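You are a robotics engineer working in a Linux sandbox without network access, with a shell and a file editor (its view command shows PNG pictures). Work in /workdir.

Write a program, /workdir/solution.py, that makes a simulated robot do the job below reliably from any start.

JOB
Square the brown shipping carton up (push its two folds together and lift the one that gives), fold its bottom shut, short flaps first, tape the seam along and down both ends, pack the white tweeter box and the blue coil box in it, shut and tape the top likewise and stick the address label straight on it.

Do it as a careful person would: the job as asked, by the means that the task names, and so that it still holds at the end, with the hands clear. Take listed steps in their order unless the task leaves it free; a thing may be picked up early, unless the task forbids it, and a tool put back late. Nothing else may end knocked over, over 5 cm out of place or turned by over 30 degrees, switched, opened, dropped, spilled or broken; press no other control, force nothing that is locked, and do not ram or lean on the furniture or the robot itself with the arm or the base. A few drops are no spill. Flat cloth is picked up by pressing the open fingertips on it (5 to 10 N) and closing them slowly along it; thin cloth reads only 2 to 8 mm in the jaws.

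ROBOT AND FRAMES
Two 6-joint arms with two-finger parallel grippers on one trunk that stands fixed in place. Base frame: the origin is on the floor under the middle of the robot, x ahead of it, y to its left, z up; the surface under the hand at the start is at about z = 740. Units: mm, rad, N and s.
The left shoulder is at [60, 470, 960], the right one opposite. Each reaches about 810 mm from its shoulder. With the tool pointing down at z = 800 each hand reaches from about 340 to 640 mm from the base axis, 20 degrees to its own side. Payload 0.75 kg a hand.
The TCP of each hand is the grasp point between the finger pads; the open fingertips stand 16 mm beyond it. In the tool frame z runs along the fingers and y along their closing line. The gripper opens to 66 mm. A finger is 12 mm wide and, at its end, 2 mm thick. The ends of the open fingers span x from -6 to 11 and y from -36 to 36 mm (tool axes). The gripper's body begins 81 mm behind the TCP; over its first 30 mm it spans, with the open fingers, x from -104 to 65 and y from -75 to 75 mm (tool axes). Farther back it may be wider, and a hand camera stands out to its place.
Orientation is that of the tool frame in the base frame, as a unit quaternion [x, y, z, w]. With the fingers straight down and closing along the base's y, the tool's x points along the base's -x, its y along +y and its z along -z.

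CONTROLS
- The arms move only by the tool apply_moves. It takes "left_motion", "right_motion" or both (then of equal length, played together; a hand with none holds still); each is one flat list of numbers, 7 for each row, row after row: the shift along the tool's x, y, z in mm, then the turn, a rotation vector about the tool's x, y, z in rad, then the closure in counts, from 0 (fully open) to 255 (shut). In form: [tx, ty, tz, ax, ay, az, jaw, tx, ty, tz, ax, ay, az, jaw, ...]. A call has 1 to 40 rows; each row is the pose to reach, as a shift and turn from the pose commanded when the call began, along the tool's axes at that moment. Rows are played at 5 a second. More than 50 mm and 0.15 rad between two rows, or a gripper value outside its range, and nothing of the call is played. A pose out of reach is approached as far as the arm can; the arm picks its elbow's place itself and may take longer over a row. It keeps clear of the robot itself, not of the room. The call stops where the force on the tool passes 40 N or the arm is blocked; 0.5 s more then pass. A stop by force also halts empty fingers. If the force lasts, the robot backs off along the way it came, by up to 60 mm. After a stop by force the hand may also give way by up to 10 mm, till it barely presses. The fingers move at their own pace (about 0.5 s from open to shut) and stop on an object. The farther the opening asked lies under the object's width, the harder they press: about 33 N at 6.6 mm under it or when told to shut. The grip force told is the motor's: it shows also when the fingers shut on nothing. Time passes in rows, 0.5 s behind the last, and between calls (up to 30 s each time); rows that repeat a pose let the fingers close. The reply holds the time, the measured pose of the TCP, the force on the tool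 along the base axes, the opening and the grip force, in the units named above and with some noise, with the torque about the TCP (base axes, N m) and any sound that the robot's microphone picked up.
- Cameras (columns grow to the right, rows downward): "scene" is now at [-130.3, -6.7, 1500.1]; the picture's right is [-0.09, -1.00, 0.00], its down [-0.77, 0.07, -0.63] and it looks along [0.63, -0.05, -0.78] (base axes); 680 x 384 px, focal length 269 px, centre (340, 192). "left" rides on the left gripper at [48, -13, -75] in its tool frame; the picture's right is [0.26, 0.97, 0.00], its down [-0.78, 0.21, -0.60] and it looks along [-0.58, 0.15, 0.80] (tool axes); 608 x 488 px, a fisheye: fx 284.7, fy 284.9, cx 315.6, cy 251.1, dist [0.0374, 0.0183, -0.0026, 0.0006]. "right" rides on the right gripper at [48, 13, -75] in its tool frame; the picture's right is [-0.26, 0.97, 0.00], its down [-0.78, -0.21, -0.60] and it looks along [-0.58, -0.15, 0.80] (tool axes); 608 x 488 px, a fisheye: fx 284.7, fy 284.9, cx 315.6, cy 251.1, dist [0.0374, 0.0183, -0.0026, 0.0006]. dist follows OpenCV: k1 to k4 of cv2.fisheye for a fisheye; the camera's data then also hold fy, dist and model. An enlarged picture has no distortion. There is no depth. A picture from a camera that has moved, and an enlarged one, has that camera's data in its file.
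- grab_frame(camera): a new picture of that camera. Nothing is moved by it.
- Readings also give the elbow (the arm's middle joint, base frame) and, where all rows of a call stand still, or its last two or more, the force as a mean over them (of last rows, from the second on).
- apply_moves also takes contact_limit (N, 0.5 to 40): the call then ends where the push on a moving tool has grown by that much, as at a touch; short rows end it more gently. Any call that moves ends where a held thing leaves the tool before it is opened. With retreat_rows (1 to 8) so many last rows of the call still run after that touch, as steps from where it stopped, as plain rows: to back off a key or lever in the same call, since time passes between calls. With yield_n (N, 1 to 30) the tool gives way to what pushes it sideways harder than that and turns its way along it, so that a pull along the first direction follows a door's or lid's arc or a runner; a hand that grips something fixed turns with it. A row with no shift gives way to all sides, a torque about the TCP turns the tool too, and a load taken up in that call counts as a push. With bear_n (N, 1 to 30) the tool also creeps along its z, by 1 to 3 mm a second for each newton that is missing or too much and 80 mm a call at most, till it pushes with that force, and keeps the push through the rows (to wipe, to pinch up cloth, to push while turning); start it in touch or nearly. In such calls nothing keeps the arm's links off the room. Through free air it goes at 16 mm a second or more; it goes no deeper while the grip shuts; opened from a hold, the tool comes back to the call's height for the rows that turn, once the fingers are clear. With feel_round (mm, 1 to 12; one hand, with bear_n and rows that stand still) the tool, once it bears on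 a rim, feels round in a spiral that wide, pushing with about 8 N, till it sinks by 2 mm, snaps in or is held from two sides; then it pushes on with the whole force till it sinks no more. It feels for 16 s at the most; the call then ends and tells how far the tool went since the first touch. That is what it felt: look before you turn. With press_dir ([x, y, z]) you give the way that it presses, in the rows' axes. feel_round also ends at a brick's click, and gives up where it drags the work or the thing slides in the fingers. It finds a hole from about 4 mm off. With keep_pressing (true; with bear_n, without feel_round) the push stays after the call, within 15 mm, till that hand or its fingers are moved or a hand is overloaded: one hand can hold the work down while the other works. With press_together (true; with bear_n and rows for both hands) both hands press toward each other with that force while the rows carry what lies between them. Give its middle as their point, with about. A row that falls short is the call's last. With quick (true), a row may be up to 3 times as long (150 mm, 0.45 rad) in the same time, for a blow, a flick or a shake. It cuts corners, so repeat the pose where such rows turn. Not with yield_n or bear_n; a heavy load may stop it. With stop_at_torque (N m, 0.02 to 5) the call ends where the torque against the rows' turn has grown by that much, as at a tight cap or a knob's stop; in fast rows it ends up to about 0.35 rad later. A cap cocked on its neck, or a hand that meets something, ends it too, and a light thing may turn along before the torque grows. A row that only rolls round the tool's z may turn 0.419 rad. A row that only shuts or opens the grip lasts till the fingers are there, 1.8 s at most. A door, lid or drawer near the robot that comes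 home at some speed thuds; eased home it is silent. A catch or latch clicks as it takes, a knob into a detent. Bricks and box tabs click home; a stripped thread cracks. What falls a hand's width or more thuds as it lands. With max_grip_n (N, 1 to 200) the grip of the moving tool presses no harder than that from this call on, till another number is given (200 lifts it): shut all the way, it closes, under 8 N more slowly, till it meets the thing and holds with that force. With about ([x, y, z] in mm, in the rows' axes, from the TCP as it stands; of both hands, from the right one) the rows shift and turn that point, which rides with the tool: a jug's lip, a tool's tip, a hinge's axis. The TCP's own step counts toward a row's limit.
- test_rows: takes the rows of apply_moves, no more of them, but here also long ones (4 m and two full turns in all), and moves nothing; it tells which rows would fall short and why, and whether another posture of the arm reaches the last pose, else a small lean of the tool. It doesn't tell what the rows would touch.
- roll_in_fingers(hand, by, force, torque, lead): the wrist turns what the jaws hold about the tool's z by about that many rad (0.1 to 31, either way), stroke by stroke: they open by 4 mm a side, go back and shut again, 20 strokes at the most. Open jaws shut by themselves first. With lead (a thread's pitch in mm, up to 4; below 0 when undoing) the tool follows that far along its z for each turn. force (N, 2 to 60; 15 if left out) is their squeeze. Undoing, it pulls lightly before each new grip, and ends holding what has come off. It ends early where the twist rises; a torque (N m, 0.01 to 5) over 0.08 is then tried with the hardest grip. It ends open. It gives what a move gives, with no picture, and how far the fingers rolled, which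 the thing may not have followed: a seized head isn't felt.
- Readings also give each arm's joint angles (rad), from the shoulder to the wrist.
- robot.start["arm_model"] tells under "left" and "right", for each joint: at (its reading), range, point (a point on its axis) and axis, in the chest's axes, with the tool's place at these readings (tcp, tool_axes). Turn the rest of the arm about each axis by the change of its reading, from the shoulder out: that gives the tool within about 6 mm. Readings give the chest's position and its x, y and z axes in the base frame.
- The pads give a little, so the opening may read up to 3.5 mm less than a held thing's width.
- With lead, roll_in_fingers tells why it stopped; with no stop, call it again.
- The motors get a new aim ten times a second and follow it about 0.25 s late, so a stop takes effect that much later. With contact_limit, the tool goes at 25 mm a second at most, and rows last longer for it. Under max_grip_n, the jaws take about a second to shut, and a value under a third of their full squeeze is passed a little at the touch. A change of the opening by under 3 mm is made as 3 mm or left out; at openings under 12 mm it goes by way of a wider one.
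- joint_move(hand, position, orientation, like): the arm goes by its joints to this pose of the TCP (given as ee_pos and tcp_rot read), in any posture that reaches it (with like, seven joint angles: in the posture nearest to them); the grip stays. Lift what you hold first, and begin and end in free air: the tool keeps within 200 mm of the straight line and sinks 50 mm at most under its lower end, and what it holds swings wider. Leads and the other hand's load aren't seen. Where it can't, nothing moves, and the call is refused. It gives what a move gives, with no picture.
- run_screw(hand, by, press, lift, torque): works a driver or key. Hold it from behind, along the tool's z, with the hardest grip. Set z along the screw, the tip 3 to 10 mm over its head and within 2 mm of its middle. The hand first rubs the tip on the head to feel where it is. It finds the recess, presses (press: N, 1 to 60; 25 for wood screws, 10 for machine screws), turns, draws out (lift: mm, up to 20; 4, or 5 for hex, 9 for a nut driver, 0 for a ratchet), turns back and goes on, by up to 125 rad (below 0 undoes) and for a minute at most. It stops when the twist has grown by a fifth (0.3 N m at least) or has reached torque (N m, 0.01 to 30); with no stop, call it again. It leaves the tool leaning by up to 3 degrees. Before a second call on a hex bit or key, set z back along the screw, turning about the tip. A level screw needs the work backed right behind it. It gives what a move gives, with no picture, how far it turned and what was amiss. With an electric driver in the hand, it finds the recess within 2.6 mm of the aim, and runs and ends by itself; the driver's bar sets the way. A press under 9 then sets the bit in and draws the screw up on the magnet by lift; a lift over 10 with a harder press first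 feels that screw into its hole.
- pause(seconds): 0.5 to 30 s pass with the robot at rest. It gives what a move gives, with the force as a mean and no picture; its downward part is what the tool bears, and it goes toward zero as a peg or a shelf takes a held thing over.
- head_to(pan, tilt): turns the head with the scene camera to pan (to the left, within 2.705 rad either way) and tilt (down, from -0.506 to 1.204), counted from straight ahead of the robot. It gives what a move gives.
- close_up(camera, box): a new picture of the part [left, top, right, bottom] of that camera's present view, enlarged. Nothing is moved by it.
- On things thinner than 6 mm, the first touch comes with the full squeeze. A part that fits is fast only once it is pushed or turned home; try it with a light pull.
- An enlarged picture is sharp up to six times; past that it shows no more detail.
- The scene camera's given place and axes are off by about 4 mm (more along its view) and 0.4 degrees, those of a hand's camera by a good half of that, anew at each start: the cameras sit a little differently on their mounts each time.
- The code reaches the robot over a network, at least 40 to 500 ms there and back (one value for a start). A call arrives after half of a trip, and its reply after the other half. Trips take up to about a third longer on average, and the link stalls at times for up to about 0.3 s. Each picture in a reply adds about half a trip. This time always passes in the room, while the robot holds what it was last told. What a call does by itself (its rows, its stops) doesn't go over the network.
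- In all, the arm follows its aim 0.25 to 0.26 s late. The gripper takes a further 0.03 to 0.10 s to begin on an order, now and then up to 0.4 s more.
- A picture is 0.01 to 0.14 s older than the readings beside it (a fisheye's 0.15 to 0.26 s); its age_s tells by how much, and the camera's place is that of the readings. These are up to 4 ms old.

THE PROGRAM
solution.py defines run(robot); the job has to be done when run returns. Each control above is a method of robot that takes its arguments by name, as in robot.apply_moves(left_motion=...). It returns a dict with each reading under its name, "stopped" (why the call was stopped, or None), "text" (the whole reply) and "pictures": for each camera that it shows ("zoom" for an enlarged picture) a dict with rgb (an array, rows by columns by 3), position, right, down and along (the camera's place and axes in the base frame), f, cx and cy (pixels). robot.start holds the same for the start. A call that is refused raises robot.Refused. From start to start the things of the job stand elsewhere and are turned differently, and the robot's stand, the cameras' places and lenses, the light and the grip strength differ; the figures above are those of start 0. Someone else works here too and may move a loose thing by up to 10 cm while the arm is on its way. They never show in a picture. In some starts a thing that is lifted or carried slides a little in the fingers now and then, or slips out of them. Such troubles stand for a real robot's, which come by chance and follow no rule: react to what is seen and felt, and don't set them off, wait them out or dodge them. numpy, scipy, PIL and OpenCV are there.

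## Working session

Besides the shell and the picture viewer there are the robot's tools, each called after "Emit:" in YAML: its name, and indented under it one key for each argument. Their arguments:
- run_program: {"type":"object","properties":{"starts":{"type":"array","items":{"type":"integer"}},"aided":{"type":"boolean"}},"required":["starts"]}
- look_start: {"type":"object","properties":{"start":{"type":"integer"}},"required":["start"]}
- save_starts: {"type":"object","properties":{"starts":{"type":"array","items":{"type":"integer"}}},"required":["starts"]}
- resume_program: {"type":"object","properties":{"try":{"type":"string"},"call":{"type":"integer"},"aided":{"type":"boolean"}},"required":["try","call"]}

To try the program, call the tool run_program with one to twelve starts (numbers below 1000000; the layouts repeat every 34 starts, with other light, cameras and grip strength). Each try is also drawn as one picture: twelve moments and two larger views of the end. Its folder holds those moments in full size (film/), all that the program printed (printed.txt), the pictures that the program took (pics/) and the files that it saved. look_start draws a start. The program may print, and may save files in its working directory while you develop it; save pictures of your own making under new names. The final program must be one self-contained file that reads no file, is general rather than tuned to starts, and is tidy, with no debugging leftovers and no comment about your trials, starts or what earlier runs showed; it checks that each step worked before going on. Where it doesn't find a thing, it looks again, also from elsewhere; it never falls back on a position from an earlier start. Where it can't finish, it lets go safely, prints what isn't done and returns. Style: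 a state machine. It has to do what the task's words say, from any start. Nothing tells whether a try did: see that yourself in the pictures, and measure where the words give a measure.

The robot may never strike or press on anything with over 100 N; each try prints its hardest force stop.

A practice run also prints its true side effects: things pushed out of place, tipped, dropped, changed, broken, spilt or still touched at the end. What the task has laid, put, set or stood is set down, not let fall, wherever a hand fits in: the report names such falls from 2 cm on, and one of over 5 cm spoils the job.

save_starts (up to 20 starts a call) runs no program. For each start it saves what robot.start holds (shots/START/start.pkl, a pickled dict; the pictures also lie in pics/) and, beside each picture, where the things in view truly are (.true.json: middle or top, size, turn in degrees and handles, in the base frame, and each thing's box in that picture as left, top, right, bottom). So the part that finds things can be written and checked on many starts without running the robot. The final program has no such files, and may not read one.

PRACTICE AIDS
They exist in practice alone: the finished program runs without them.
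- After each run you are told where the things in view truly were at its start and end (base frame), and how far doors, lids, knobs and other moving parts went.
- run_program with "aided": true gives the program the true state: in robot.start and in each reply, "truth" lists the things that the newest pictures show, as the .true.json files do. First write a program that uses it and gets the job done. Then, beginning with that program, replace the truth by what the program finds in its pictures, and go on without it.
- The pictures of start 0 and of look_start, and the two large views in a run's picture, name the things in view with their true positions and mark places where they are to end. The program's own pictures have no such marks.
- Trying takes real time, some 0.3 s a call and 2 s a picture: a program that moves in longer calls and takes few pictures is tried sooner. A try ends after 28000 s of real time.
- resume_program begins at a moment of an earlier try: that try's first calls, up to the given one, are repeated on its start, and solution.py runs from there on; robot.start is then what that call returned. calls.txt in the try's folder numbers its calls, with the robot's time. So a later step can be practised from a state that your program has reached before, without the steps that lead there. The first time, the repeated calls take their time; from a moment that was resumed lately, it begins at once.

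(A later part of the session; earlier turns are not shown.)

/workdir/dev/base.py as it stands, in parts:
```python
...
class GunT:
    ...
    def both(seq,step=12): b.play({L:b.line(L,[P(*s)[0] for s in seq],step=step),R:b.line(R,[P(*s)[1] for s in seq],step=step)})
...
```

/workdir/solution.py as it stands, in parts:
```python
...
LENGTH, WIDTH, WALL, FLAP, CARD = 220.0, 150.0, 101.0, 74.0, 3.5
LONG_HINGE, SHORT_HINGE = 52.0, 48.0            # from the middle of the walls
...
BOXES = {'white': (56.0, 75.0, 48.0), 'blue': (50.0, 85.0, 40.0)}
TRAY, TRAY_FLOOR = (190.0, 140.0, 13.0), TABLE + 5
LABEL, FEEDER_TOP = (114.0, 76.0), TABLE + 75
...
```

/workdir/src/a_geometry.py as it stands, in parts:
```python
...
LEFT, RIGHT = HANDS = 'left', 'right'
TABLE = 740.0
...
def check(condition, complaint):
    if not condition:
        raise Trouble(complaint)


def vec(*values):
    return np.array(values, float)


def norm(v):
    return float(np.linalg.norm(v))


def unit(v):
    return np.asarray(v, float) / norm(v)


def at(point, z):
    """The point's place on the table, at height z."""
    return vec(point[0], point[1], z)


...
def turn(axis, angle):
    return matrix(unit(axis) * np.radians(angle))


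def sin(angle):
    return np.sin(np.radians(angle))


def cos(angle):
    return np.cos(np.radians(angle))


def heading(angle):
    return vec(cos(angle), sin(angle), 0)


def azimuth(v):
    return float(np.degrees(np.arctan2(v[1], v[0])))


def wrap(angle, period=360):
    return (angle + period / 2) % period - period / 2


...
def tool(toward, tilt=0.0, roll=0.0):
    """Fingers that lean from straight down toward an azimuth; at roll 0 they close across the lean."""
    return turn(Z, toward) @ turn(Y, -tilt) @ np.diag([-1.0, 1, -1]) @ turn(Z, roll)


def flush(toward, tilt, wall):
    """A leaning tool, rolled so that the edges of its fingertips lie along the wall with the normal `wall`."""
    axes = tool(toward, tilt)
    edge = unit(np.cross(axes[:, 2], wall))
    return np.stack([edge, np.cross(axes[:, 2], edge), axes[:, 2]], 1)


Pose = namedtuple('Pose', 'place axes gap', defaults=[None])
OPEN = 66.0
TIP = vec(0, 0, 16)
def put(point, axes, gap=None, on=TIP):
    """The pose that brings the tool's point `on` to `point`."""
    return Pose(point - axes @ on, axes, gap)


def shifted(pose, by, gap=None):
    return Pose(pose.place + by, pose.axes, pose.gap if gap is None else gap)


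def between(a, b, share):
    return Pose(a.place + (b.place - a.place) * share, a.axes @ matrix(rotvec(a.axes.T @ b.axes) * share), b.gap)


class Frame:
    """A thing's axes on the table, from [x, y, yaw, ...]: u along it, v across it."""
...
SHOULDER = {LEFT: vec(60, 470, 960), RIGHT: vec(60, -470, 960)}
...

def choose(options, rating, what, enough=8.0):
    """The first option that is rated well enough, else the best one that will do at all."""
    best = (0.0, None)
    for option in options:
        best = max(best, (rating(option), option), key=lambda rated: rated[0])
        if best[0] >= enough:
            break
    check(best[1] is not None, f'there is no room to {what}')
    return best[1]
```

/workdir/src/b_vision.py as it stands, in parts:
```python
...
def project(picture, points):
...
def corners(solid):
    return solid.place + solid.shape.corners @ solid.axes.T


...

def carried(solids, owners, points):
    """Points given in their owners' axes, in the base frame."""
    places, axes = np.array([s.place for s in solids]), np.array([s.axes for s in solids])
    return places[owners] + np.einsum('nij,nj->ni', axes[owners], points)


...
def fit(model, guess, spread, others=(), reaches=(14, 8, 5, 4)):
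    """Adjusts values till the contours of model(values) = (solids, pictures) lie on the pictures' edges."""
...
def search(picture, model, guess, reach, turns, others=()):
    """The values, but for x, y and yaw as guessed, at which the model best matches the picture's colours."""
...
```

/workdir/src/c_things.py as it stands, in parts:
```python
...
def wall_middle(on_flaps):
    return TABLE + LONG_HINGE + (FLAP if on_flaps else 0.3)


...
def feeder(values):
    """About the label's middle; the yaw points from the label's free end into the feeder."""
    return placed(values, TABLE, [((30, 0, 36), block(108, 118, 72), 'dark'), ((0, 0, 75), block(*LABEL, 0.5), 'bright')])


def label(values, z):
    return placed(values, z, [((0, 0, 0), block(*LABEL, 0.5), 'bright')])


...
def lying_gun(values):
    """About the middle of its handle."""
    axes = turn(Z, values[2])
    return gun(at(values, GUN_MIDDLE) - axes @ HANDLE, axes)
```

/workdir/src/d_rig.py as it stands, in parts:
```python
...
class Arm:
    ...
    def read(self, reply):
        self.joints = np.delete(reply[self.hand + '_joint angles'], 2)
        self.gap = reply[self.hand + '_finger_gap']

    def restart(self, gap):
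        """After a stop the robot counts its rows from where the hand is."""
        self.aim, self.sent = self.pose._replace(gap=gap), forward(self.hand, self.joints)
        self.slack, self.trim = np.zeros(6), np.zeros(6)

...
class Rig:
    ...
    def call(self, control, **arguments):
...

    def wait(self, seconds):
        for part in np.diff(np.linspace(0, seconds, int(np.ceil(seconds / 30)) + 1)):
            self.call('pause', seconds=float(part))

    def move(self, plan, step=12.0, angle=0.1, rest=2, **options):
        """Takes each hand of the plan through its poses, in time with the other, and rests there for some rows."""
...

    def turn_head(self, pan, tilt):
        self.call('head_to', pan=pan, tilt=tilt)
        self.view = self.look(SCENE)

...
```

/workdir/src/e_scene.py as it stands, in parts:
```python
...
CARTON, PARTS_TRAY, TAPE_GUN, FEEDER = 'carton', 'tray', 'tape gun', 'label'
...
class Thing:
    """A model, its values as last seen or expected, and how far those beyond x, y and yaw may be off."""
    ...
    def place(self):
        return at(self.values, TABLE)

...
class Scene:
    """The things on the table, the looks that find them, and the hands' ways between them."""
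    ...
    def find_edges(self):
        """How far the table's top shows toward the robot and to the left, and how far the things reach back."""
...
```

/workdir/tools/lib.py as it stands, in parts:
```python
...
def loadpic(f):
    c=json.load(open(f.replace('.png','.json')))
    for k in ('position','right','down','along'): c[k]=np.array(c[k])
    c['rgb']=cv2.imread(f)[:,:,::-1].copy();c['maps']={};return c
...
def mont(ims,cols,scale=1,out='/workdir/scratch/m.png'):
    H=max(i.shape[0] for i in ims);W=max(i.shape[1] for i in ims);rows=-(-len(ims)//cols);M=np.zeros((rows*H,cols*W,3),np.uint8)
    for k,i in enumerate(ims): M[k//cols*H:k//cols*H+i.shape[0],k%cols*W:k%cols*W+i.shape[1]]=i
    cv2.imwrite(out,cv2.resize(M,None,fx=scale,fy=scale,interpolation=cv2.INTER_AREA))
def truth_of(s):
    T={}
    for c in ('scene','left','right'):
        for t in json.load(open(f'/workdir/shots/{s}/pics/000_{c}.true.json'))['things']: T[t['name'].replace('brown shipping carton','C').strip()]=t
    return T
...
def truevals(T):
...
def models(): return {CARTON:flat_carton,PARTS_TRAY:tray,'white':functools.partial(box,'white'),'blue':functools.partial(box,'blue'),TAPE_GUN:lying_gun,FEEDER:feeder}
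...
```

View /workdir/start0/pics/000_scene.png

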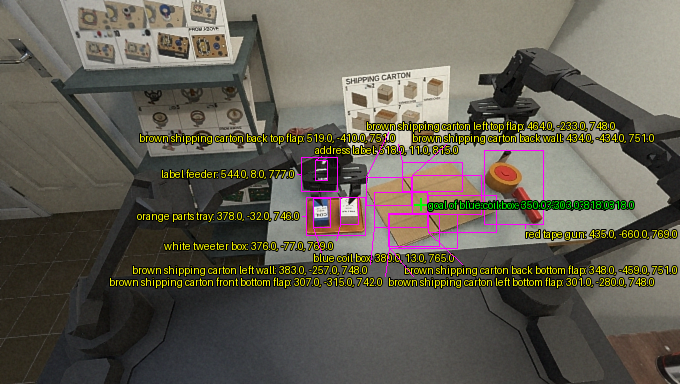

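```bash
cd /workdir && cat > scratch/t8.py <<'E'
import sys;sys.path.insert(0,'/workdir/tools')
from lib import *
for s in range(34):
    V=truevals(truth_of(s))
    print(s,*[k[:4]+' '+str(V[k].round().astype(int)) for k in (CARTON,PARTS_TRAY,'white',FEEDER,TAPE_GUN) if k in V])
E
python3 scratch/t8.py; cat scratch/t3.py; nproc
```

```text
0 cart [ 413 -362  -74] tray [378 -32  88] whit [376 -77  86] labe [518  11  -8] tape [ 342 -677    0]
1 cart [ 454 -299   16] tray [329 -41 -75] whit [317   2 -77] labe [487  66  -2] tape [ 386 -674    0]
2 tray [454  45  77] whit [444   1  75] labe [606 -27 -13]
3 cart [ 436 -357  -69] tray [ 326   -3 -101] whit [ 334   41 -103] labe [473  86   1] tape [ 308 -673    6]
4 cart [ 374 -439  -65] tray [313 -37  79] whit [304 -81  77] labe [461 -99  10] tape [ 254 -748    5]
5 cart [ 515 -286  -53] tray [435  58 -86] whit [432 103 -88] labe [584  92 -28] tape [ 489 -668   -2]
6 cart [ 432 -354  -93] tray [404  14 -94] whit [407  59 -96] labe [547  42   8]
7 cart [ 437 -371  -58] tray [347  -1 103] whit [357 -45 101] labe [509  70 -20]
8 tray [348  -3 171] whit [393 -10 169] labe [513  36   2]
9 tray [350  42  70] whit [335   0  68] labe [515  49 -15] tape [ 328 -655   10]
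10 cart [ 401 -335 -114] tray [366 -11  97] whit [372 -56  95] labe [508  36 -10]
11 tray [ 380  -88 -168] whit [ 424  -78 -170] labe [556 -23   5]
12 tray [328  17  90] whit [329 -28  88] labe [465  41   7] tape [ 286 -729   19]
13 cart [ 368 -297  -97] tray [326  27 -91] whit [327  72 -93] labe [490  -5   7]
14 cart [ 401 -388  -94] tray [ 336    6 -165] whit [ 380   17 -167] labe [508 -14 -11]
15 tray [329 -20  98] whit [335 -65  96] labe [498  46  27]
16 cart [ 457 -310  -79] tray [334  35 -74] whit [322  79 -76] labe [494  20 -20]
17 cart [ 446 -357  -84] tray [335 -29 -98] whit [ 341   16 -100] labe [499  25   0] tape [ 338 -680    5]
18 cart [ 423 -439  -74] tray [310 -45 -90] whit [310   0 -92] labe [462   3   2] tape [ 325 -746   14]
19 whit [385  25 -92] labe [549 -25   0] tape [ 388 -730    5]
20 cart [ 392 -388 -105] tray [364 -18   3] whit [319 -20   1] labe [512 -11   0] tape [ 324 -658   -9]
21 cart [ 404 -364  -66] tray [347  -4 100] whit [354 -48  98] labe [510  22  16] tape [ 360 -706   15]
22 cart [ 456 -307  -70] tray [ 340   62 -176] whit [ 385   66 -178] labe [510  32  -3]
23 cart [ 387 -380  -80] tray [345 -62   3] whit [300 -64   1] labe [527  36   2] tape [ 394 -705   10]
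24 tray [ 409  -13 -103] whit [ 420   30 -105] labe [568   2  13]
25 cart [ 420 -430  -90] tray [ 311 -106   90] whit [ 311 -151   88] labe [499 -25   0] tape [ 338 -730    5]
26 cart [ 367 -428 -110] tray [351 -54 -73] whit [338 -11 -75] labe [519   7   4] tape [ 389 -705   -1]
27 cart [ 405 -321  -73] tray [335  66  95] whit [339  22  93] labe [507  14 -33] tape [ 371 -628   10]
28 cart [ 385 -366  -93] tray [352  46 -96] whit [357  91 -98] labe [502  72  17]
29 cart [ 450 -367  -96] tray [370 -65 -91] whit [371 -20 -93] labe [510   5   8] tape [ 360 -673   -7]
30 cart [ 411 -393  -91] tray [339 -65 -23] whit [298 -47 -25] labe [517  -3  -9]
31 tray [388 -33 -96] whit [393  12 -98] labe [530 -18  -8] tape [ 384 -749   15]
32 cart [ 421 -320  -82] tray [358  23 180] whit [403  23 178] labe [515 -22 -14] tape [ 315 -661   -2]
33 tray [ 357   69 -180] whit [402  69 178] labe [507 -16  -1] tape [ 338 -728    5]
import sys;sys.path.insert(0,'/workdir/tools')
from lib import *
def G(self,name,*c,reach=110):
    thing=self.things[name];P=[self.rig.look(k,thing.corners) for k in c];f=self.match(thing,P,reach,range(-30,31,6));log.append("%s %.2f/%d"%(name[:2],f.share,f.count));ok=f.share>0.6 and f.count>=20
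    if ok: thing.values=f.values
    else: bad.append(wire(P[0],thing.model(f.values)))
    return ok
Scene.glance=G;bad=[]
def errs(sc,T):
    out=''
    for k,nm in ((CARTON,'C'),(PARTS_TRAY,'orange parts tray'),('white','white tweeter box'),('blue','blue coil box'),(TAPE_GUN,'red tape gun'),(FEEDER,'address label')):
        if nm in T and k in sc.things:
            c=vec(*T[nm]['centre']);y=T[nm]['yaw']
            if k==CARTON: c=c+75*heading(y)
            if k==TAPE_GUN: c=vec(*T[nm]['handles'][0])
            if k==FEEDER: y+=90
            v=sc.things[k].values;out+=' | %s %4.1f %4.1f %4.1f'%(k[:2],*(v[:2]-c[:2]),wrap(v[2]-y,360 if k in(CARTON,TAPE_GUN,FEEDER) else 180))
    return out
work=[(LEFT,p) for p in (put(vec(330,-130,900),tool(-90,28,-90)),put(vec(270,-180,930),tool(-90,40,180)),put(vec(460,20,815),tool(0,58,90)),put(vec(335,100,747),tool(-90,15,90)),put(vec(360,-190,850),tool(-90,54,90)))]+[(RIGHT,p) for p in (put(vec(330,-340,900),tool(90,12,90)),put(vec(390,-180,930),tool(90,30,180)),put(vec(350,-660,766),tool(5)),put(vec(330,40,773),tool(0,15)),put(vec(300,-230,895),tool(0,50,-90)),put(vec(330,-230,780),tool(0,20)))]
for n in map(int,sys.argv[1:]):
    T,D,lags=pickle.load(open(f'runs/081_start{n}/D.pkl','rb'));T={**truth_of(n),**T};log=[]
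    class R0:
        start=pickle.load(open(f'/workdir/shots/{n}/start.pkl','rb'))
    rig=Rig(R0);it={h:iter([p for p in D if p['camera']==h]) for h in HANDS}
    for h in HANDS: rig.arms[h].joints=inverse(h,PARK[h])
    def look(c,pts=None):
        if c in HANDS: return next(it[c]) if cal else D[0]
        if pts is None: return D[0]
        return corrected(max(D[1:5],key=lambda p:inside(p,project(p,pts)).mean()+p['f']*1e-5),rig.head_errors)
    cal=0;rig.look=look;sc=Scene(rig);sc.travel=lambda *a,**k:None;t=time.time()
    try: sc.survey()
    except Trouble as e: print(n,e,log);continue
    print(n,'%.0fs'%(time.time()-t),sc.front,sc.left,int(sc.back),errs(sc,T),'||',' '.join(log))
    cal=1;t=time.time();f=sc.calibrate();sc.glance(FEEDER,SCENE);print('   cal %.0fs %.2f %d'%(time.time()-t,f.share,f.count),errs(sc,T))
    x,_=pickle.load(open(f'scratch/ref{n}.pkl','rb'));E=dict(zip((*HANDS,SCENE),x[:36].reshape(3,12)));out=[]
    for h,P in work:
        tip=(lambda Q:Q.place+Q.axes@TIP);real=tip(forward(h,inverse(h,P)-rig.arms[h].errors[:6]+E[h][:6]))
        px=project(corrected(D[0],rig.head_errors),tip(P));c=corrected(D[0],E[SCENE]);d=rays(c,px)[0];seen=c['position']+d*(tip(P)[2]-c['position'][2])/d[2]
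        out.append(real-seen)
    print('   rel',np.linalg.norm(out,axis=1),'z',np.array(out)[:,2].round(0))
    pickle.dump((sc.things[TAPE_GUN].values,[rig.arms[h].errors for h in HANDS],rig.head_errors),open(f'scratch/cal{n}.pkl','wb'))
if bad: mont(bad[:6],3,0.8)
2
```

```bash
cd /workdir && cat > scratch/t9.py <<'E'
import sys;sys.path.insert(0,'/workdir/tools')
from lib import *
T0=truth_of(0);print({k:(t['centre'],t.get('yaw')) for k,t in T0.items() if k[0]=='C'})
for s in (2,8,12,19): print(s,list(truth_of(s)))
E
python3 scratch/t9.py; ls shots/0 shots/0/pics; ls runs | tail -8; ls runs/081_start5; cat runs/081_start5/calls.txt | tail -3
```

```text
shots/0:
pics
start.pkl

shots/0/pics:
000_left.json
000_left.png
000_left.true.json
000_right.json
000_right.png
000_right.true.json
000_scene.json
000_scene.png
000_scene.true.json
079_start27
080_start27
081_start1
081_start11
081_start23
081_start30
081_start4
081_start5
D.pkl
calls.txt
film
film.png
pics
printed.txt
solution.py
39 129.5 s apply_moves
40 133.5 s apply_moves
41 135.9 s head_toTraceback (most recent call last):
  File "/workdir/scratch/t9.py", line 3, in <module>
    T0=truth_of(0);print({k:(t['centre'],t.get('yaw')) for k,t in T0.items() if k[0]=='C'})
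                             ~^^^^^^^^^^
KeyError: 'centre'
```

```bash
cd /workdir && cat > scratch/t9.py <<'E'
import sys;sys.path.insert(0,'/workdir/tools')
from lib import *
T0=truth_of(0);print({k:(t.get('centre'),t.get('yaw')) for k,t in T0.items() if k[0]=='C'})
for s in (2,8,12,19): print(s,list(truth_of(s)))
E
python3 scratch/t9.py
```

```text
{'C': ([392.0, -290.0, 742.0], -74.0), 'C inside': (None, -74.0), 'C back bottom flap': ([348.0, -459.0, 751.0], None), 'C back wall': ([434.0, -434.0, 751.0], None), 'C left wall': ([383.0, -257.0, 748.0], None), 'C left bottom flap': ([301.0, -280.0, 748.0], None), 'C back top flap': ([519.0, -410.0, 751.0], None), 'C front bottom flap': ([307.0, -315.0, 742.0], None), 'C left top flap': ([464.0, -233.0, 748.0], None), 'C front top flap': ([478.0, -266.0, 742.0], None)}
2 ['white tweeter box', 'C inside', 'blue coil box', 'address label', 'C left bottom flap', 'C front bottom flap', 'C back bottom flap', 'C left wall', 'orange parts tray', 'C back wall', 'C left top flap', 'C front top flap', 'C back top flap']
8 ['white tweeter box', 'C inside', 'blue coil box', 'address label', 'orange parts tray', 'C left bottom flap', 'C front bottom flap', 'label feeder', 'C left wall', 'C back bottom flap', 'C left top flap', 'C front top flap', 'C back wall', 'C back top flap']
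12 ['white tweeter box', 'C inside', 'blue coil box', 'address label', 'orange parts tray', 'C right top flap', 'C back top flap', 'label feeder', 'C left wall', 'C left top flap', 'C front top flap', 'C back wall', 'C left bottom flap', 'C front bottom flap', 'C back bottom flap', 'red tape gun']
19 ['white tweeter box', 'C inside', 'blue coil box', 'address label', 'C back bottom flap', 'C front bottom flap', 'C left bottom flap', 'C back wall', 'C left wall', 'C back top flap', 'C front top flap', 'C left top flap', 'red tape gun']
```

```bash
cd /workdir && cat > scratch/t9.py <<'E'
import sys;sys.path.insert(0,'/workdir/tools')
from lib import *
L={}
for s in range(34):
    T=truth_of(s);V=truevals(T);a,b=vec(*T['C left wall']['centre']),vec(*T['C back wall']['centre']);u=unit(at(b-a,0))
    V[CARTON]=vec(*(b-75*u)[:2],azimuth(u))
    for n,k in (('white','white tweeter box'),('blue','blue coil box')): V[n]=vec(*T[k]['centre'][:2],T[k]['yaw'])
    if PARTS_TRAY not in V: V[PARTS_TRAY]=(V['white']+V['blue'])/2
    pic=loadpic(f'shots/{s}/pics/000_scene.png')
    if TAPE_GUN not in V:
        g=search(pic,lying_gun,vec(380,-690,0),160,range(-40,41,6));f=fit(lambda v:(lying_gun(v),[pic]),g,(12,12,6));V[TAPE_GUN]=f.values
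    class R: look=staticmethod(lambda *a:pic)
    sc=Scene(R);sc.things={k:Thing(m,V[k]) for k,m in models().items()};sc.find_edges()
    L[s]=(V,(sc.front,sc.left,sc.back));print(s,V[CARTON].round(),V[TAPE_GUN].round(),L[s][1][0],L[s][1][1],round(sc.back))
pickle.dump(L,open('scratch/layouts.pkl','wb'))
E
python3 scratch/t9.py | paste - - 
```

```text
0 [ 413. -362.  -74.] [ 342. -677.    0.] 205.0 190.0 590	1 [ 454. -299.   16.] [ 386. -674.    0.] 205.0 190.0 666
2 [ 488. -363.  -83.] [ 421. -625.  -11.] 315.0 185.0 636	3 [ 437. -357.  -69.] [ 308. -673.    6.] 205.0 185.0 622
4 [ 373. -439.  -65.] [ 254. -748.    5.] 205.0 80.0 590	5 [ 515. -287.  -53.] [ 489. -668.   -2.] 315.0 190.0 727
6 [ 431. -354.  -93.] [ 394. -742.   23.] 275.0 195.0 590	7 [ 436. -371.  -58.] [ 382. -716.   17.] 205.0 195.0 640
8 [ 491. -390.  -77.] [ 372. -703.    7.] 205.0 185.0 655	9 [ 465. -291.  -87.] [ 328. -655.   10.] 205.0 185.0 601
10 [ 402. -334. -114.] [ 382. -695.   21.] 205.0 190.0 592	11 [ 416. -413.  -98.] [ 454. -750.   25.] 265.0 145.0 590
12 [ 385. -294.   85.] [ 286. -729.   19.] 205.0 185.0 590	13 [ 369. -296.  -97.] [ 313. -652.    2.] 205.0 190.0 590
14 [ 401. -388.  -94.] [ 384. -772.   10.] 225.0 140.0 590	15 [ 401. -361. -127.] [ 331. -727.    8.] 225.0 190.0 613
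16 [ 457. -310.  -79.] [ 353. -650.  -14.] 205.0 190.0 616	17 [ 446. -356.  -84.] [ 338. -680.    5.] 205.0 185.0 591
18 [ 423. -439.  -74.] [ 325. -746.   14.] 220.0 150.0 594	19 [ 508. -414. -101.] [ 388. -730.    5.] 255.0 140.0 668
20 [ 392. -388. -105.] [ 324. -658.   -9.] 205.0 180.0 590	21 [ 403. -364.  -66.] [ 360. -706.   15.] 205.0 185.0 592
22 [ 455. -307.  -70.] [ 329. -683.    3.] 205.0 190.0 636	23 [ 386. -380.  -80.] [ 394. -705.   10.] 205.0 190.0 590
24 [ 511. -353. -103.] [ 444. -676.  -13.] 315.0 195.0 677	25 [ 420. -430.  -90.] [ 338. -730.    5.] 205.0 145.0 590
26 [ 367. -429. -111.] [ 389. -705.   -1.] 205.0 180.0 590	27 [ 405. -320.  -73.] [ 371. -628.   10.] 205.0 190.0 590
28 [ 384. -365.  -93.] [ 321. -614.  -11.] 205.0 185.0 590	29 [ 451. -366.  -96.] [ 360. -673.   -7.] 205.0 185.0 595
30 [ 411. -393.  -91.] [ 386. -709.    3.] 205.0 185.0 590	31 [ 515. -372.  -76.] [ 384. -749.   15.] 270.0 145.0 682
32 [ 421. -320.  -82.] [ 315. -661.   -2.] 205.0 195.0 590	33 [ 460. -382.  -92.] [ 338. -728.    5.] 230.0 195.0 593
```

```bash
cd /workdir && cat > scratch/t10.py <<'E'
import sys;sys.path.insert(0,'/workdir/tools')
from lib import *
ims=[]
for s in map(int,sys.argv[1:]):
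    pic=loadpic(f'shots/{s}/pics/000_scene.png')
    x=np.arange(900,150,-2.5);y=np.arange(260,-900,-2.5);G=np.stack(np.meshgrid(x,y,[740.],indexing='ij'),-1).reshape(-1,3)
    P=project(pic,G).reshape(len(x),len(y),2).astype(np.float32)-0.5
    im=cv2.remap(pic['rgb'][:,:,::-1].copy(),P[...,0],P[...,1],cv2.INTER_LINEAR)
    for a in range(200,900,100): cv2.putText(im,str(a),(0,int((900-a)/2.5)+4),0,0.35,(0,255,0));im[int((900-a)/2.5),24::12]=(0,255,0)
    for a in range(-800,201,200): cv2.putText(im,str(a),(int((260-a)/2.5)-12,10),0,0.35,(0,255,255));im[12::12,int((260-a)/2.5)]=(0,255,255)
    cv2.putText(im,str(s),(420,290),0,0.8,(0,0,255),2);ims.append(im)
mont(ims,3)
E
python3 scratch/t10.py 1 12 4 2 5 11 19 25 15
```

```text
(no output)
```

View /workdir/scratch/m.png

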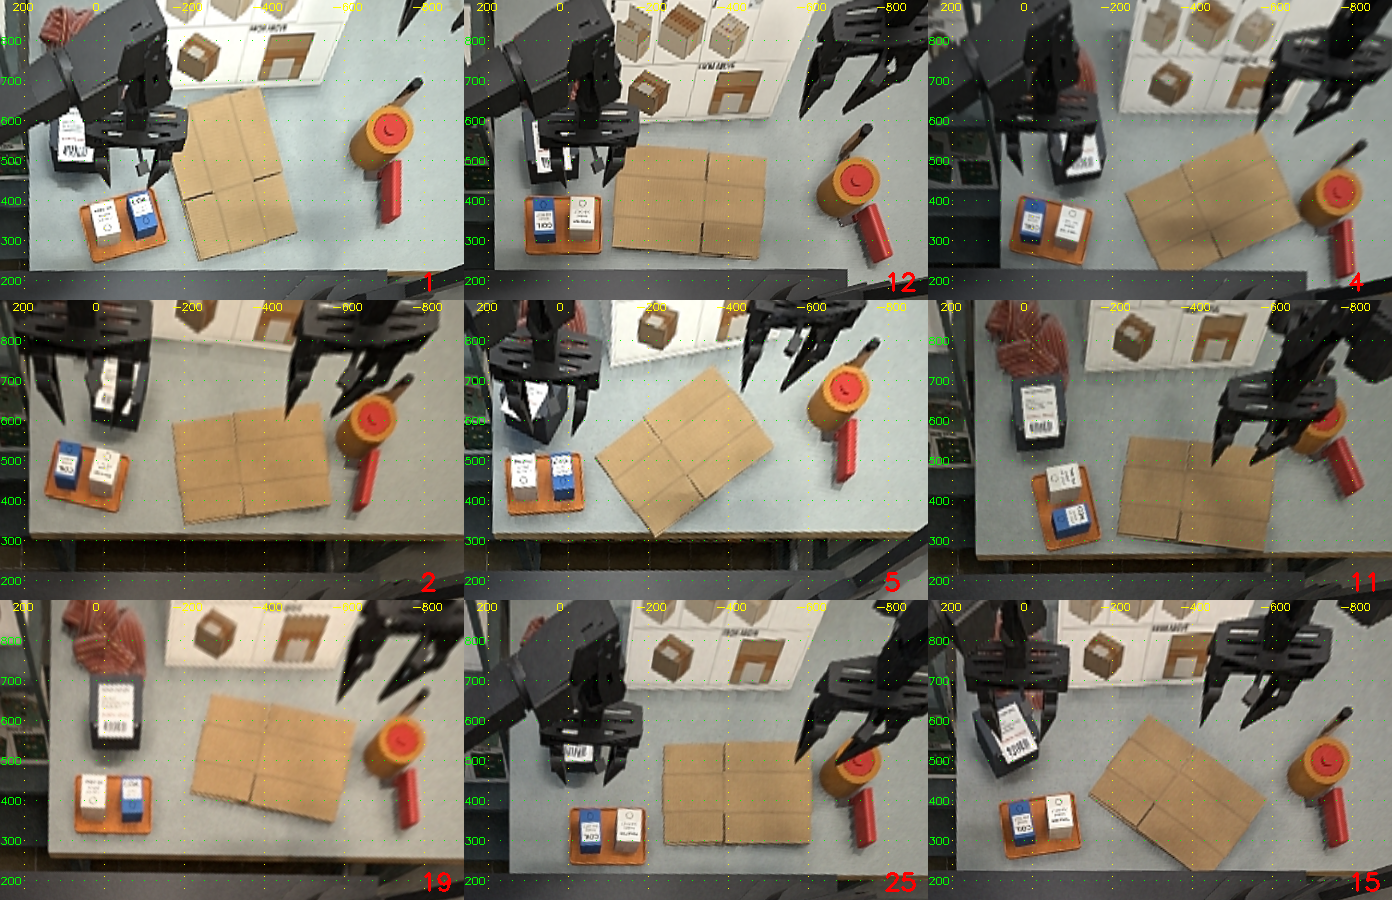

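```bash
cd /workdir && cat dev/e13.py; tail -12 runs/013*/printed.txt | cut -c1-200; ls runs | grep -E '^0(1[3-7]|26)'; head -30 runs/026_start27/solution.py >/dev/null; sed -n '/^def run/,$p' runs/014_start27/solution.py | head -40
```

```text
def run(robot):
    b=Bot(robot,'022_start27/pinch');L,R='left','right'
    u,v,yaw=[b.v[k] for k in ('u','v','yaw')];g,Rg=b.cmd[R]
    g2=V(450,-150,1065);Rz=rot(Z,-88-yaw)
    path=[(g+(g2-g)*V(k/16,k/16,min(1,k/10)),rot(u,-50*max(0,k-3)/13)@Rg,255) for k in range(1,17)]
    b.play({R:path})
    b.play({R:b.line(R,[(g2,Rz@rot(u,-60)@Rg),(g2-Z*60,None),(g2-Z*73,None)],step=10)});box(b)
    b.go(R,jaw=150);b.go(R,g2,step=15);b.go(R,V(380,-380,1100),tool(90,30))
    cen,W=box(b)
    n={L:unit(W['l']-W['r']),R:unit(W['r']-W['l'])};w=unit(W['b']-W['f'])
    H={L:W['l']+Z*50,R:W['r']+Z*50}
    for h in n: n[h]=unit(n[h]-w*(n[h]@w))
    def pose(h,a,rho=48,out=3):
        t=np.radians(a);d=np.cos(t)*Z-np.sin(t)*n[h];m=np.cos(t)*n[h]+np.sin(t)*Z
        Rr=tool(np.degrees(np.arctan2(-n[h][1],-n[h][0])),np.interp(a,[0,60,130],[35,30,18 if h==L else 10]))
        return H[h]+d*rho+m*out-16*Rr[:,2],Rr,255
    for h in SH:
        p,Rr,j=pose(h,0,48,25);path=b.line(h,[(p+Z*80+n[h]*30,Rr,j),(p,Rr)]);show(h,b.q(h),path+[pose(h,a) for a in range(0,135,5)]);b.play({h:path})
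    b.v=dict(H=H,n=n);b.mark('ready')
    for a0,a1 in ((0,30),(30,60),(60,90),(90,110),(110,130)):
        b.play({h:[pose(h,a) for a in range(a0,a1+1,5)] for h in SH});box(b,tag=a1)
    b.rep(L);b.rep(R);b.r.pause(seconds=30)
    b.play({h:[pose(h,a,48,10) for a in range(130,59,-10)] for h in SH});box(b)
    b.play({h:b.line(h,[(b.cmd[h][0]+Z*100+n[h]*80,None)]) for h in SH});box(b)
    b.r.pause(seconds=30);b.r.pause(seconds=30);box(b)
    b.mark('short')
L1R5 lz 755.9 18.2 h 6.9
30 d 370 z 10 F 17 dl 1 th 2/0|30 d 370 z 33 F 10 dl 1 th 2/4|36 d 368 z 35 F 17 dl 1 th 12/0|
STOP stopped in row 21 (left hand): the force on the tool passed its limit at 40 N (the reading
L2R2 lz 766.3 6.4 h 0.1
30 d 373 z 0 F 22 dl -0 th 2/0|30 d 372 z 11 F 22 dl -1 th 2/2|36 d 372 z 12 F 26 dl -1 th 2/2|42 d 372 z 14 F 32 dl -2 th 2/2|48 d 372 z 14 F 37 dl -2 th 2/2|STOP stopped in row 2 (right hand): the f
54 d 374 z 14 F 0 dl -2 th 2/0|
L2R5 lz 777.4 5.1 h 6.4
30 d 355 z 8 F 5 dl -1 th 2/0|30 d 354 z 30 F 2 dl -1 th 2/0|36 d 349 z 32 F 3 dl -1 th 2/0|42 d 343 z 32 F 3 dl -1 th 2/0|48 d 338 z 32 F 3 dl -1 th 2/0|54 d 333 z 32 F 3 dl -1 th 2/0|
L3R2 lz 791.2 15.6 h 0.5
30 d 357 z 2 F 6 dl -4 th 2/0|30 d 354 z 23 F 2 dl -5 th 2/0|36 d 348 z 24 F 2 dl -5 th 2/0|42 d 342 z 25 F 2 dl -5 th 2/0|48 d 336 z 27 F 3 dl -5 th 2/0|54 d 329 z 27 F 3 dl -5 th 2/0|
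L3R5 lz 789.6 18.6 h 6.9
30 d 356 z 11 F 9 dl -3 th 2/0|30 d 355 z 28 F 3 dl -4 th 2/3|36 d 352 z 29 F 7 dl -4 th 2/3|42 d 346 z 31 F 7 dl -5 th 2/4|48 d 340 z 33 F 8 dl -5 th 2/4|54 d 334 z 35 F 9 dl -6 th 2/4|
013_start27
014_start27
015_start27
016_start27
017_start27
026_start27
def run(robot):
    b=Bot(robot);L,R='left','right'
    b.head(-0.35,0.85)
    state(b,V(400,-300,750))
    C=b.truth['C'];yaw=C['yaw'];u=rot(Z,yaw)@X;v=np.cross(Z,u);c=V(*C['centre'][:2],740)
    A=c-110*u;B=c+260*u
    RL=tool(yaw,35,90)
    RR=rot(v,14)@tool(yaw+90);off=V(0,-33,16)
    pl=A-7*u-16*RL[:,2]+Z*2
    pr=B+10*u-RR@off
    b.jm(R,pr+Z*100,RR);b.jm(L,pl+Z*140,RL)
    b.play({L:b.line(L,[(pl+Z*60,RL,255),(pl+Z*20,RL)]),R:b.line(R,[(pr+Z*60,RR,0),(pr+Z*20,RR)])})
    for dz in (6,1,-2):
        b.play({L:b.line(L,[(pl+Z*dz,RL)],step=4),R:b.line(R,[(pr+Z*dz,RR)],step=4)})
    z0=tip(b,R,off)[2]
    for k in range(8):
        e=z0+7-tip(b,R,off)[2]
        if e<0.7: break
        b.go(R,b.cmd[R][0]+Z*e)
    p0=b.cmd[R][0]
    for push,lift in ((34,0),(36,24),(42,24),(48,24)):
        r=b.play({R:b.line(R,[(p0-u*push+Z*lift,None)],step=5)})
        th,tl=state(b,c+70*u)
        print(push,'F %.0f th %.0f/%d'%(b.force(R)@u,th,tl),end='|')
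        if th>7: break
    print()
    t=tip(b,R,off);D=t-u*147;D[2]=743
    def arc(th,push=0,dz=0):
        t=np.radians(th);return D+150*np.cos(t)*u+Z*(150*np.sin(t)+dz)-u*push-RR@off
    for a,push in ((25,14),(45,8),(65,5),(86,3)):
        b.play({R:b.line(R,[(arc(a-10,push),None),(arc(a,push),None)],step=10)})
        print(a,state(b,c+70*u+Z*50),b.force(R),b.force(L))
    b.v=dict(u=u,c=c,yaw=yaw,D=D);b.mark('up')
    b.go(R,arc(86,3,-28),step=5);print(state(b,c+70*u+Z*50),b.force(R))
    b.play({L:b.line(L,[(pl-u*10+Z*8,RL),(pl-u*100+Z*120,RL),(pl-u*200+Z*250,RL)],step=15)});print(state(b,c+70*u+Z*50),b.force(R))
    for seq in ((95,105,115),(125,135),(120,105,92)):
        b.play({R:b.line(R,[(arc(a,0,-28),None) for a in seq],step=10)})
        print(seq,state(b,c+Z*50),b.force(R),b.truth['C']['centre'])
    b.go(R,b.cmd[R][0]+Z*80,step=8);print(state(b,c+Z*50))
    b.r.pause(seconds=20);print(state(b,c+Z*50))
```

```bash
cd /workdir && python3 - <<'E'
import re
def sub(f,a,b,n=1):
    s=open(f).read();assert s.count(a)>=1,(f,a);open(f,'w').write(s.replace(a,b) if n==0 else s.replace(a,b,n))
g='src/a_geometry.py'
s=open(g).read();i=s.index('def choose(options')
s=s[:i]+'''def best(options, rating, enough=8.0):
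    """The first option that is rated well enough, else the best one; with its rating."""
    found = (-np.inf, None)
    for option in options:
        found = max(found, (rating(option), option), key=lambda rated: rated[0])
        if found[0] >= enough:
            break
    return found


def choose(options, rating, what, enough=8.0):
    rated, option = best(options, rating, enough)
    check(rated > 0, f'there is no room to {what}')
    return option


def least(ratings):
    """The lowest of the ratings; those after a bad one are not worked out."""
    lowest = np.inf
    for rating in ratings:
        lowest = min(lowest, rating)
        if lowest < 0:
            break
    return lowest
'''
open(g,'w').write(s)
sub('src/b_vision.py','''def carried(''','''def skeleton(solids):
    """Points along the solids' edges."""
    ends = np.vstack([corners(solid)[solid.shape.edges] for solid in solids])
    return np.vstack([ends[:, 0] + (ends[:, 1] - ends[:, 0]) * share for share in np.arange(0, 1, 0.125)])


def carried(''')
r='src/d_rig.py'
sub(r,'''    def wait(self, seconds):''','''    def take_over(self, hand):
        """A small move by the joints makes the robot count its rows from where the hand is."""
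        start = self.robot.start
        self.call('joint_move', hand=hand, position=[float(x) for x in start[hand + '_ee_pos'] + Z * 30],
                  orientation=[float(x) for x in start[hand + '_tcp_rot']])
        self.arms[hand].restart(OPEN)

    def wait(self, seconds):''')
sub(r,'''    def turn_head(''','''    def advance(self, ways, distance, lag=4.0, step=3.0):
        """Moves hands along their ways till together they lag by so much more; gives how far, or None."""
        def behind():
            return -sum(self.arms[hand].lag @ way for hand, way in ways.items())

        free = behind()
        for gone in np.arange(step, distance + step, step):
            self.move({hand: [shifted(self.arms[hand].aim, way * step)] for hand, way in ways.items()}, rest=1)
            if behind() - free > lag:
                return gone
        return None

    def turn_head(''')
E
cat > src/f_plans.py <<'E'


# ---------------------------------------------------------------- plans
# A plan gives each hand its poses, the first of them in free air. A carton's u points to the right.

def joined(*plans):
    return {hand: [pose for plan in plans for pose in plan.get(hand, [])] for hand in HANDS if any(hand in p for p in plans)}


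def part(plan, first, last=None):
    return {hand: poses[first:last] for hand, poses in plan.items()}


def offset(plan, shifts):
    return {hand: [shifted(pose, shifts.get(hand, 0)) for pose in poses] for hand, poses in plan.items()}


def rim_plan(start, goal, tilt, roll):
    """The left hand takes the tray by its left rim and slides it to the goal."""
    side = 90 * round((90 - start[2]) / 90)

    def grip(values, up, gap):
        out = heading(values[2] + side) * (TRAY[side % 180 // 90] / 2 - 4)
        return put(at(values, TABLE + up) + out, tool(values[2] + side + 180, tilt, roll), gap)

    return {LEFT: [grip(start, 90, 17), grip(start, 25, 17), grip(start, 7, 17), grip(goal, 7, 0), grip(goal, 90, 17)]}


def drag_plan(start, goal, roll):
    """The right fingertips press on the flat carton and slide it; circling lets it turn with them."""
    def press(values, up):
        return put(at(values, TABLE + up), tool(values[2] + roll), OPEN)

    circles = np.floor(abs(goal[2] - start[2]) / 30 + 0.6 - norm((goal - start)[:2]) / 120).clip(0)
    path = [start + (goal - start) * share + 16 * (heading(360 * circles * share) - X) * vec(1, 1, 0)
            for share in np.linspace(0, 1, 2 + int(10 * circles))]
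    return {RIGHT: [press(start, 90), press(start, 22), *(press(values, 12) for values in path), press(goal, 90)]}


def opened(flat, shear):
    """The values of the lying tube that the flat carton opens into."""
    return vec(*Frame(flat)(-75)[:2], flat[2], shear)


def fold_pad(frame, along, up):
    """The open right hand, with the edge of its outer pad at this point of the lying carton's midline."""
    return put(frame(along, 0, up), turn(frame.v, 14) @ tool(frame.yaw + 90), OPEN, vec(0, -33, 16))


def on_arc(frame, shear, push, up=0.0):
    """The pad at the rising fold, pushing toward the other one."""
    return fold_pad(frame, LENGTH / 2 + 2 + WIDTH * cos(shear) - push, 3 + WIDTH * sin(shear) + up)


def square_plan(flat, swing, tilt):
    """The left fingertips come down behind the left fold, and the right pad beside the right one, to raise it."""
    frame = Frame(opened(flat, 0))
    axes = flush(frame.yaw + swing, tilt, frame.u)
    return {LEFT: [put(frame(-LENGTH / 2 - back, 0, up), axes, 0) for back, up in ((25, 90), (9, 9), (7, 0), (7, 0))],
            RIGHT: [fold_pad(frame, 270, 90), fold_pad(frame, 270, 9), on_arc(frame, 60, 5), on_arc(frame, 132, 3)]}


def raise_plan(lying, goal, on_flaps, tilt):
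    """The right hand takes the lying tube by its upper long flap, turns that end up, and stands it at the goal."""
    start, end = Frame(lying), Frame(goal)

    def pinch(across, up, gap):
        return put(start(WIDTH * cos(lying[3]) / 2, across, WIDTH + 3 + up), tool(start.yaw + 90, tilt, -90), gap)

    def hang(up, lean):
        return put(end(0, -WIDTH / 2, wall_middle(on_flaps) - TABLE + 88 + up), tool(end.yaw + 90, lean, -90), 0)

    held = pinch(-92, 22, 0)
    lifted = shifted(held, Z * (hang(75, 0).place[2] - held.place[2]) * 0.75)
    return {RIGHT: [pinch(-135, 70, OPEN), pinch(-143, 0, OPEN), pinch(-88, 0, OPEN), held,
                    between(lifted, hang(75, -8), 0.3), hang(75, -8), hang(40, -5), hang(0, -5), hang(90, 0)]}


def short_flap_plan(carton, on_flaps, tilt):
    """Each hand's inner finger folds a short flap in; then the fingers close over flap and wall to crease it."""
    frame, hinge = Frame(carton), wall_middle(on_flaps) - TABLE + SHORT_HINGE
    stations = [(-25, 120, OPEN), (-16, 56, OPEN)]
    stations += [(54 * sin(a) - 2 * cos(a), 54 * cos(a) + 2 * sin(a), OPEN) for a in (*range(0, 121, 15), 130)]
    stations += [(26, -36, 30), (16, -36, 20), (42, -30, OPEN), (50, 10, OPEN), (45, 110, OPEN)]
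    plan = {}
    for hand, side, lean in ((LEFT, -1, tilt), (RIGHT, 1, 12)):
        axes = turn(frame.u, 12) @ tool(frame.yaw + 90 + 90 * side, lean, 90 * side)
        inner = -np.sign(axes[:, 1] @ frame.u) * side
        plan[hand] = [put(frame(side * (LENGTH / 2 - inward), 15, hinge + up), axes, gap, TIP + Y * inner * gap / 2)
                      for inward, up, gap in stations]
    return plan


def hold_pose(carton, on_flaps, up, along=-80.0, across=0.0, gap=OPEN):
    """The left hand over the long flaps."""
    frame = Frame(carton)
    return put(frame(along, across, wall_middle(on_flaps) - TABLE + LONG_HINGE + up), tool(frame.yaw, 40, 180), gap)


def long_flap_plan(carton, on_flaps):
    """The left hand folds the near long flap, and the right hand the far one; then the left hand holds both."""
    frame, hinge = Frame(carton), wall_middle(on_flaps) - TABLE + LONG_HINGE
    stations = [(106, 115), (106, 58), (84, 58), (64, 56), (47, 50), (34, 38), (26, 20), (24, 6), (24, -2)]
    left = [(up, -60, -across, 0) for across, up in stations]
    left += [(0, -60, -24, 0), (6, -70, -12, 33), (6, -80, 0, OPEN), (0, -80, 0, OPEN)]
    right = [(-55, across, hinge + up) for across, up in stations] + [(30, 24, hinge)] * 4
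    return {LEFT: [hold_pose(carton, on_flaps, *station) for station in left],
            RIGHT: [put(frame(*station), tool(frame.yaw + 180, 30, 180), 0) for station in right]}


def carry_plan(start, goal, side, up, tilt, share, roll):
    """Both hands' shut tips squeeze the standing carton and slide it from start to goal. The left one pushes along
    u turned by `side`. Each tool turns from the wall's normal toward its arm's line by the given share."""
    stations = [(start, up + 115, 30), (start, up, 14)]
    stations += [(start + (goal - start) * gone, up, 0) for gone in np.linspace(0, 1, 7)]
    stations += [(goal, up, 16), (goal, up + 115, 30)]
    plan = {LEFT: [], RIGHT: []}
    for values, height, gap in stations:
        for hand, inward in ((LEFT, values[2] + side), (RIGHT, values[2] + side + 180)):
            point = at(values, TABLE + height) - heading(inward) * ((WIDTH if side % 180 else LENGTH) / 2 + CARD + gap)
            swing = np.clip(share * wrap(azimuth(point - SHOULDER[hand]) - inward), -35, 35)
            plan[hand].append(put(point, flush(inward + swing, tilt, heading(inward)) @ turn(Z, roll), 0))
    return plan


def tip_plan(carton, lying, tilt):
    """Both hands squeeze the short walls near the robot, and lay the carton over on its far wall."""
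    start, end = Frame(carton), Frame(lying)
    top = wall_middle(True) - TABLE

    def pair(angle, gap, up):
        share = min(angle / 60, 1)
        foot = start(0, WIDTH / 2 + 1) * (1 - share) + end(0, -top) * share
        frame = Frame([*foot[:2], start.yaw + (end.yaw - start.yaw) * share])
        across, height = -137 * cos(angle) + (top + 6) * sin(angle), 137 * sin(angle) + (top + 6) * cos(angle)
        return {hand: put(frame(side * (LENGTH / 2 + CARD + gap), across, height + up),
                          turn(frame.u, first - sweep * angle / 90) @ tool(frame.yaw + 90 + 90 * side, lean, 90 * side), 0)
                for hand, side, lean, first, sweep in ((LEFT, -1, tilt, 25, 50), (RIGHT, 1, 38, 5, 65))}

    poses = [pair(0, 30, 110), pair(0, 14, 0), pair(0, 0, 0), *(pair(a, 0, 9) for a in (15, 30, 45)),
             *(pair(a, 0, 0) for a in (60, 75, 90)), pair(90, 16, 0), pair(90, 30, 90)]
    return {hand: [both[hand] for both in poses] for hand in HANDS}


def gun_arc(values, stations):
    """The right hand at the gun's handle, which it has raised about the roller; each station: elevation, tilt."""
    frame = Frame(values)
    return {RIGHT: [Pose(frame(245 - 245 * cos(rise) + 26 * sin(rise), 0, 245 * sin(rise) + 26 * cos(rise)),
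                         tool(frame.yaw, tilt), 0) for rise, tilt in stations]}


def roller_plan(carton, on_flaps, held, stations):
    """The right hand with the gun; each station: the roller's place along the seam and over the top, the gun's lean."""
    frame, poses = Frame(carton), []
    for along, up, lean in stations:
        x = -Z * cos(lean) - frame.u * sin(lean)
        axes = np.stack([x, np.cross(-frame.v, x), -frame.v], 1) @ held.axes.T
        poses.append(put(frame(along, 0, wall_middle(on_flaps) - TABLE + LONG_HINGE + 1.5 + up), axes, 0, held.place))
    return {RIGHT: poses}


def pack_plan(name, values, carton, floor, tilt, side):
    """The right hand takes a box across its width, and sets it down in the middle of the carton."""
    frame, grip = Frame(carton), BOXES[name][2] - 20
    take, leave = tool(values[2] + side, tilt), tool(frame.yaw + 90, tilt)
    over = wall_middle(False) + LONG_HINGE + FLAP + grip + 32
    return {RIGHT: [*(put(at(values, TRAY_FLOOR + grip + up), take, OPEN) for up in (75, 0)),
                    *(put(at(values, z), take, 0) for z in (TRAY_FLOOR + grip + 40, over)),
                    *(put(at(frame(0, 20), z), leave, 0) for z in (over, floor + grip + 20, floor + grip))]}


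def peel_plan(values, swing):
    """The left hand pinches the label's free end and lifts it off the feeder."""
    frame = Frame(values)
    stations = [(-20, 90, 30), (-24, 12, 30), (0, 0, 30), (0, 0, 0), (-5, 20, 0), (-10, 60, 0), (-30, 140, 0)]
    return {LEFT: [put(frame(along - 43, 0, FEEDER_TOP - TABLE + up), tool(frame.yaw + swing, 58, 90), gap)
                   for along, up, gap in stations]}


def label_spot(carton):
    return vec(*Frame(carton)(0, 30)[:2], carton[2])


def lay_plan(spot, swing):
    """The left hand lays the label down from its far end on, lets go and draws back."""
    frame, top = Frame(spot), wall_middle(False) - TABLE + LONG_HINGE + 2
    stations = [(-23, 110, 0), (-20, 70, 0), (-27, 50, 0), (-37, 30, 0), (-41, 15, 0), (-43, 7, 0),
                (-43, 9, 10), (-52, 10, 10), (-65, 12, 10), (-90, 25, 10), (-120, 70, 10)]
    return {LEFT: [put(frame(along, 0, top + up), tool(frame.yaw + swing, 54, 90), gap) for along, up, gap in stations]}


def dab_pose(spot, along, up):
    """The half open right fingertips over the label."""
    frame = Frame(spot)
    return put(frame(along, 0, wall_middle(False) - TABLE + LONG_HINGE + 2 + up), tool(frame.yaw + 180, 25, 180), 46)
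E
python3 - <<'E'
import sys;sys.path.insert(0,'/workdir/tools')
from lib import *
f=Frame([0,0,-90]);l=22;s=f.u
x=-(cos(l)*Z+sin(l)*s);y=-s*cos(l)+Z*sin(l);print(np.cross(x,y),y,np.cross(-f.v,x),f.v)
E
```

```text
[1. 0. 0.] [-0.   0.9  0.4] [ 0.  -0.9 -0.4] [1. 0. 0.]
```

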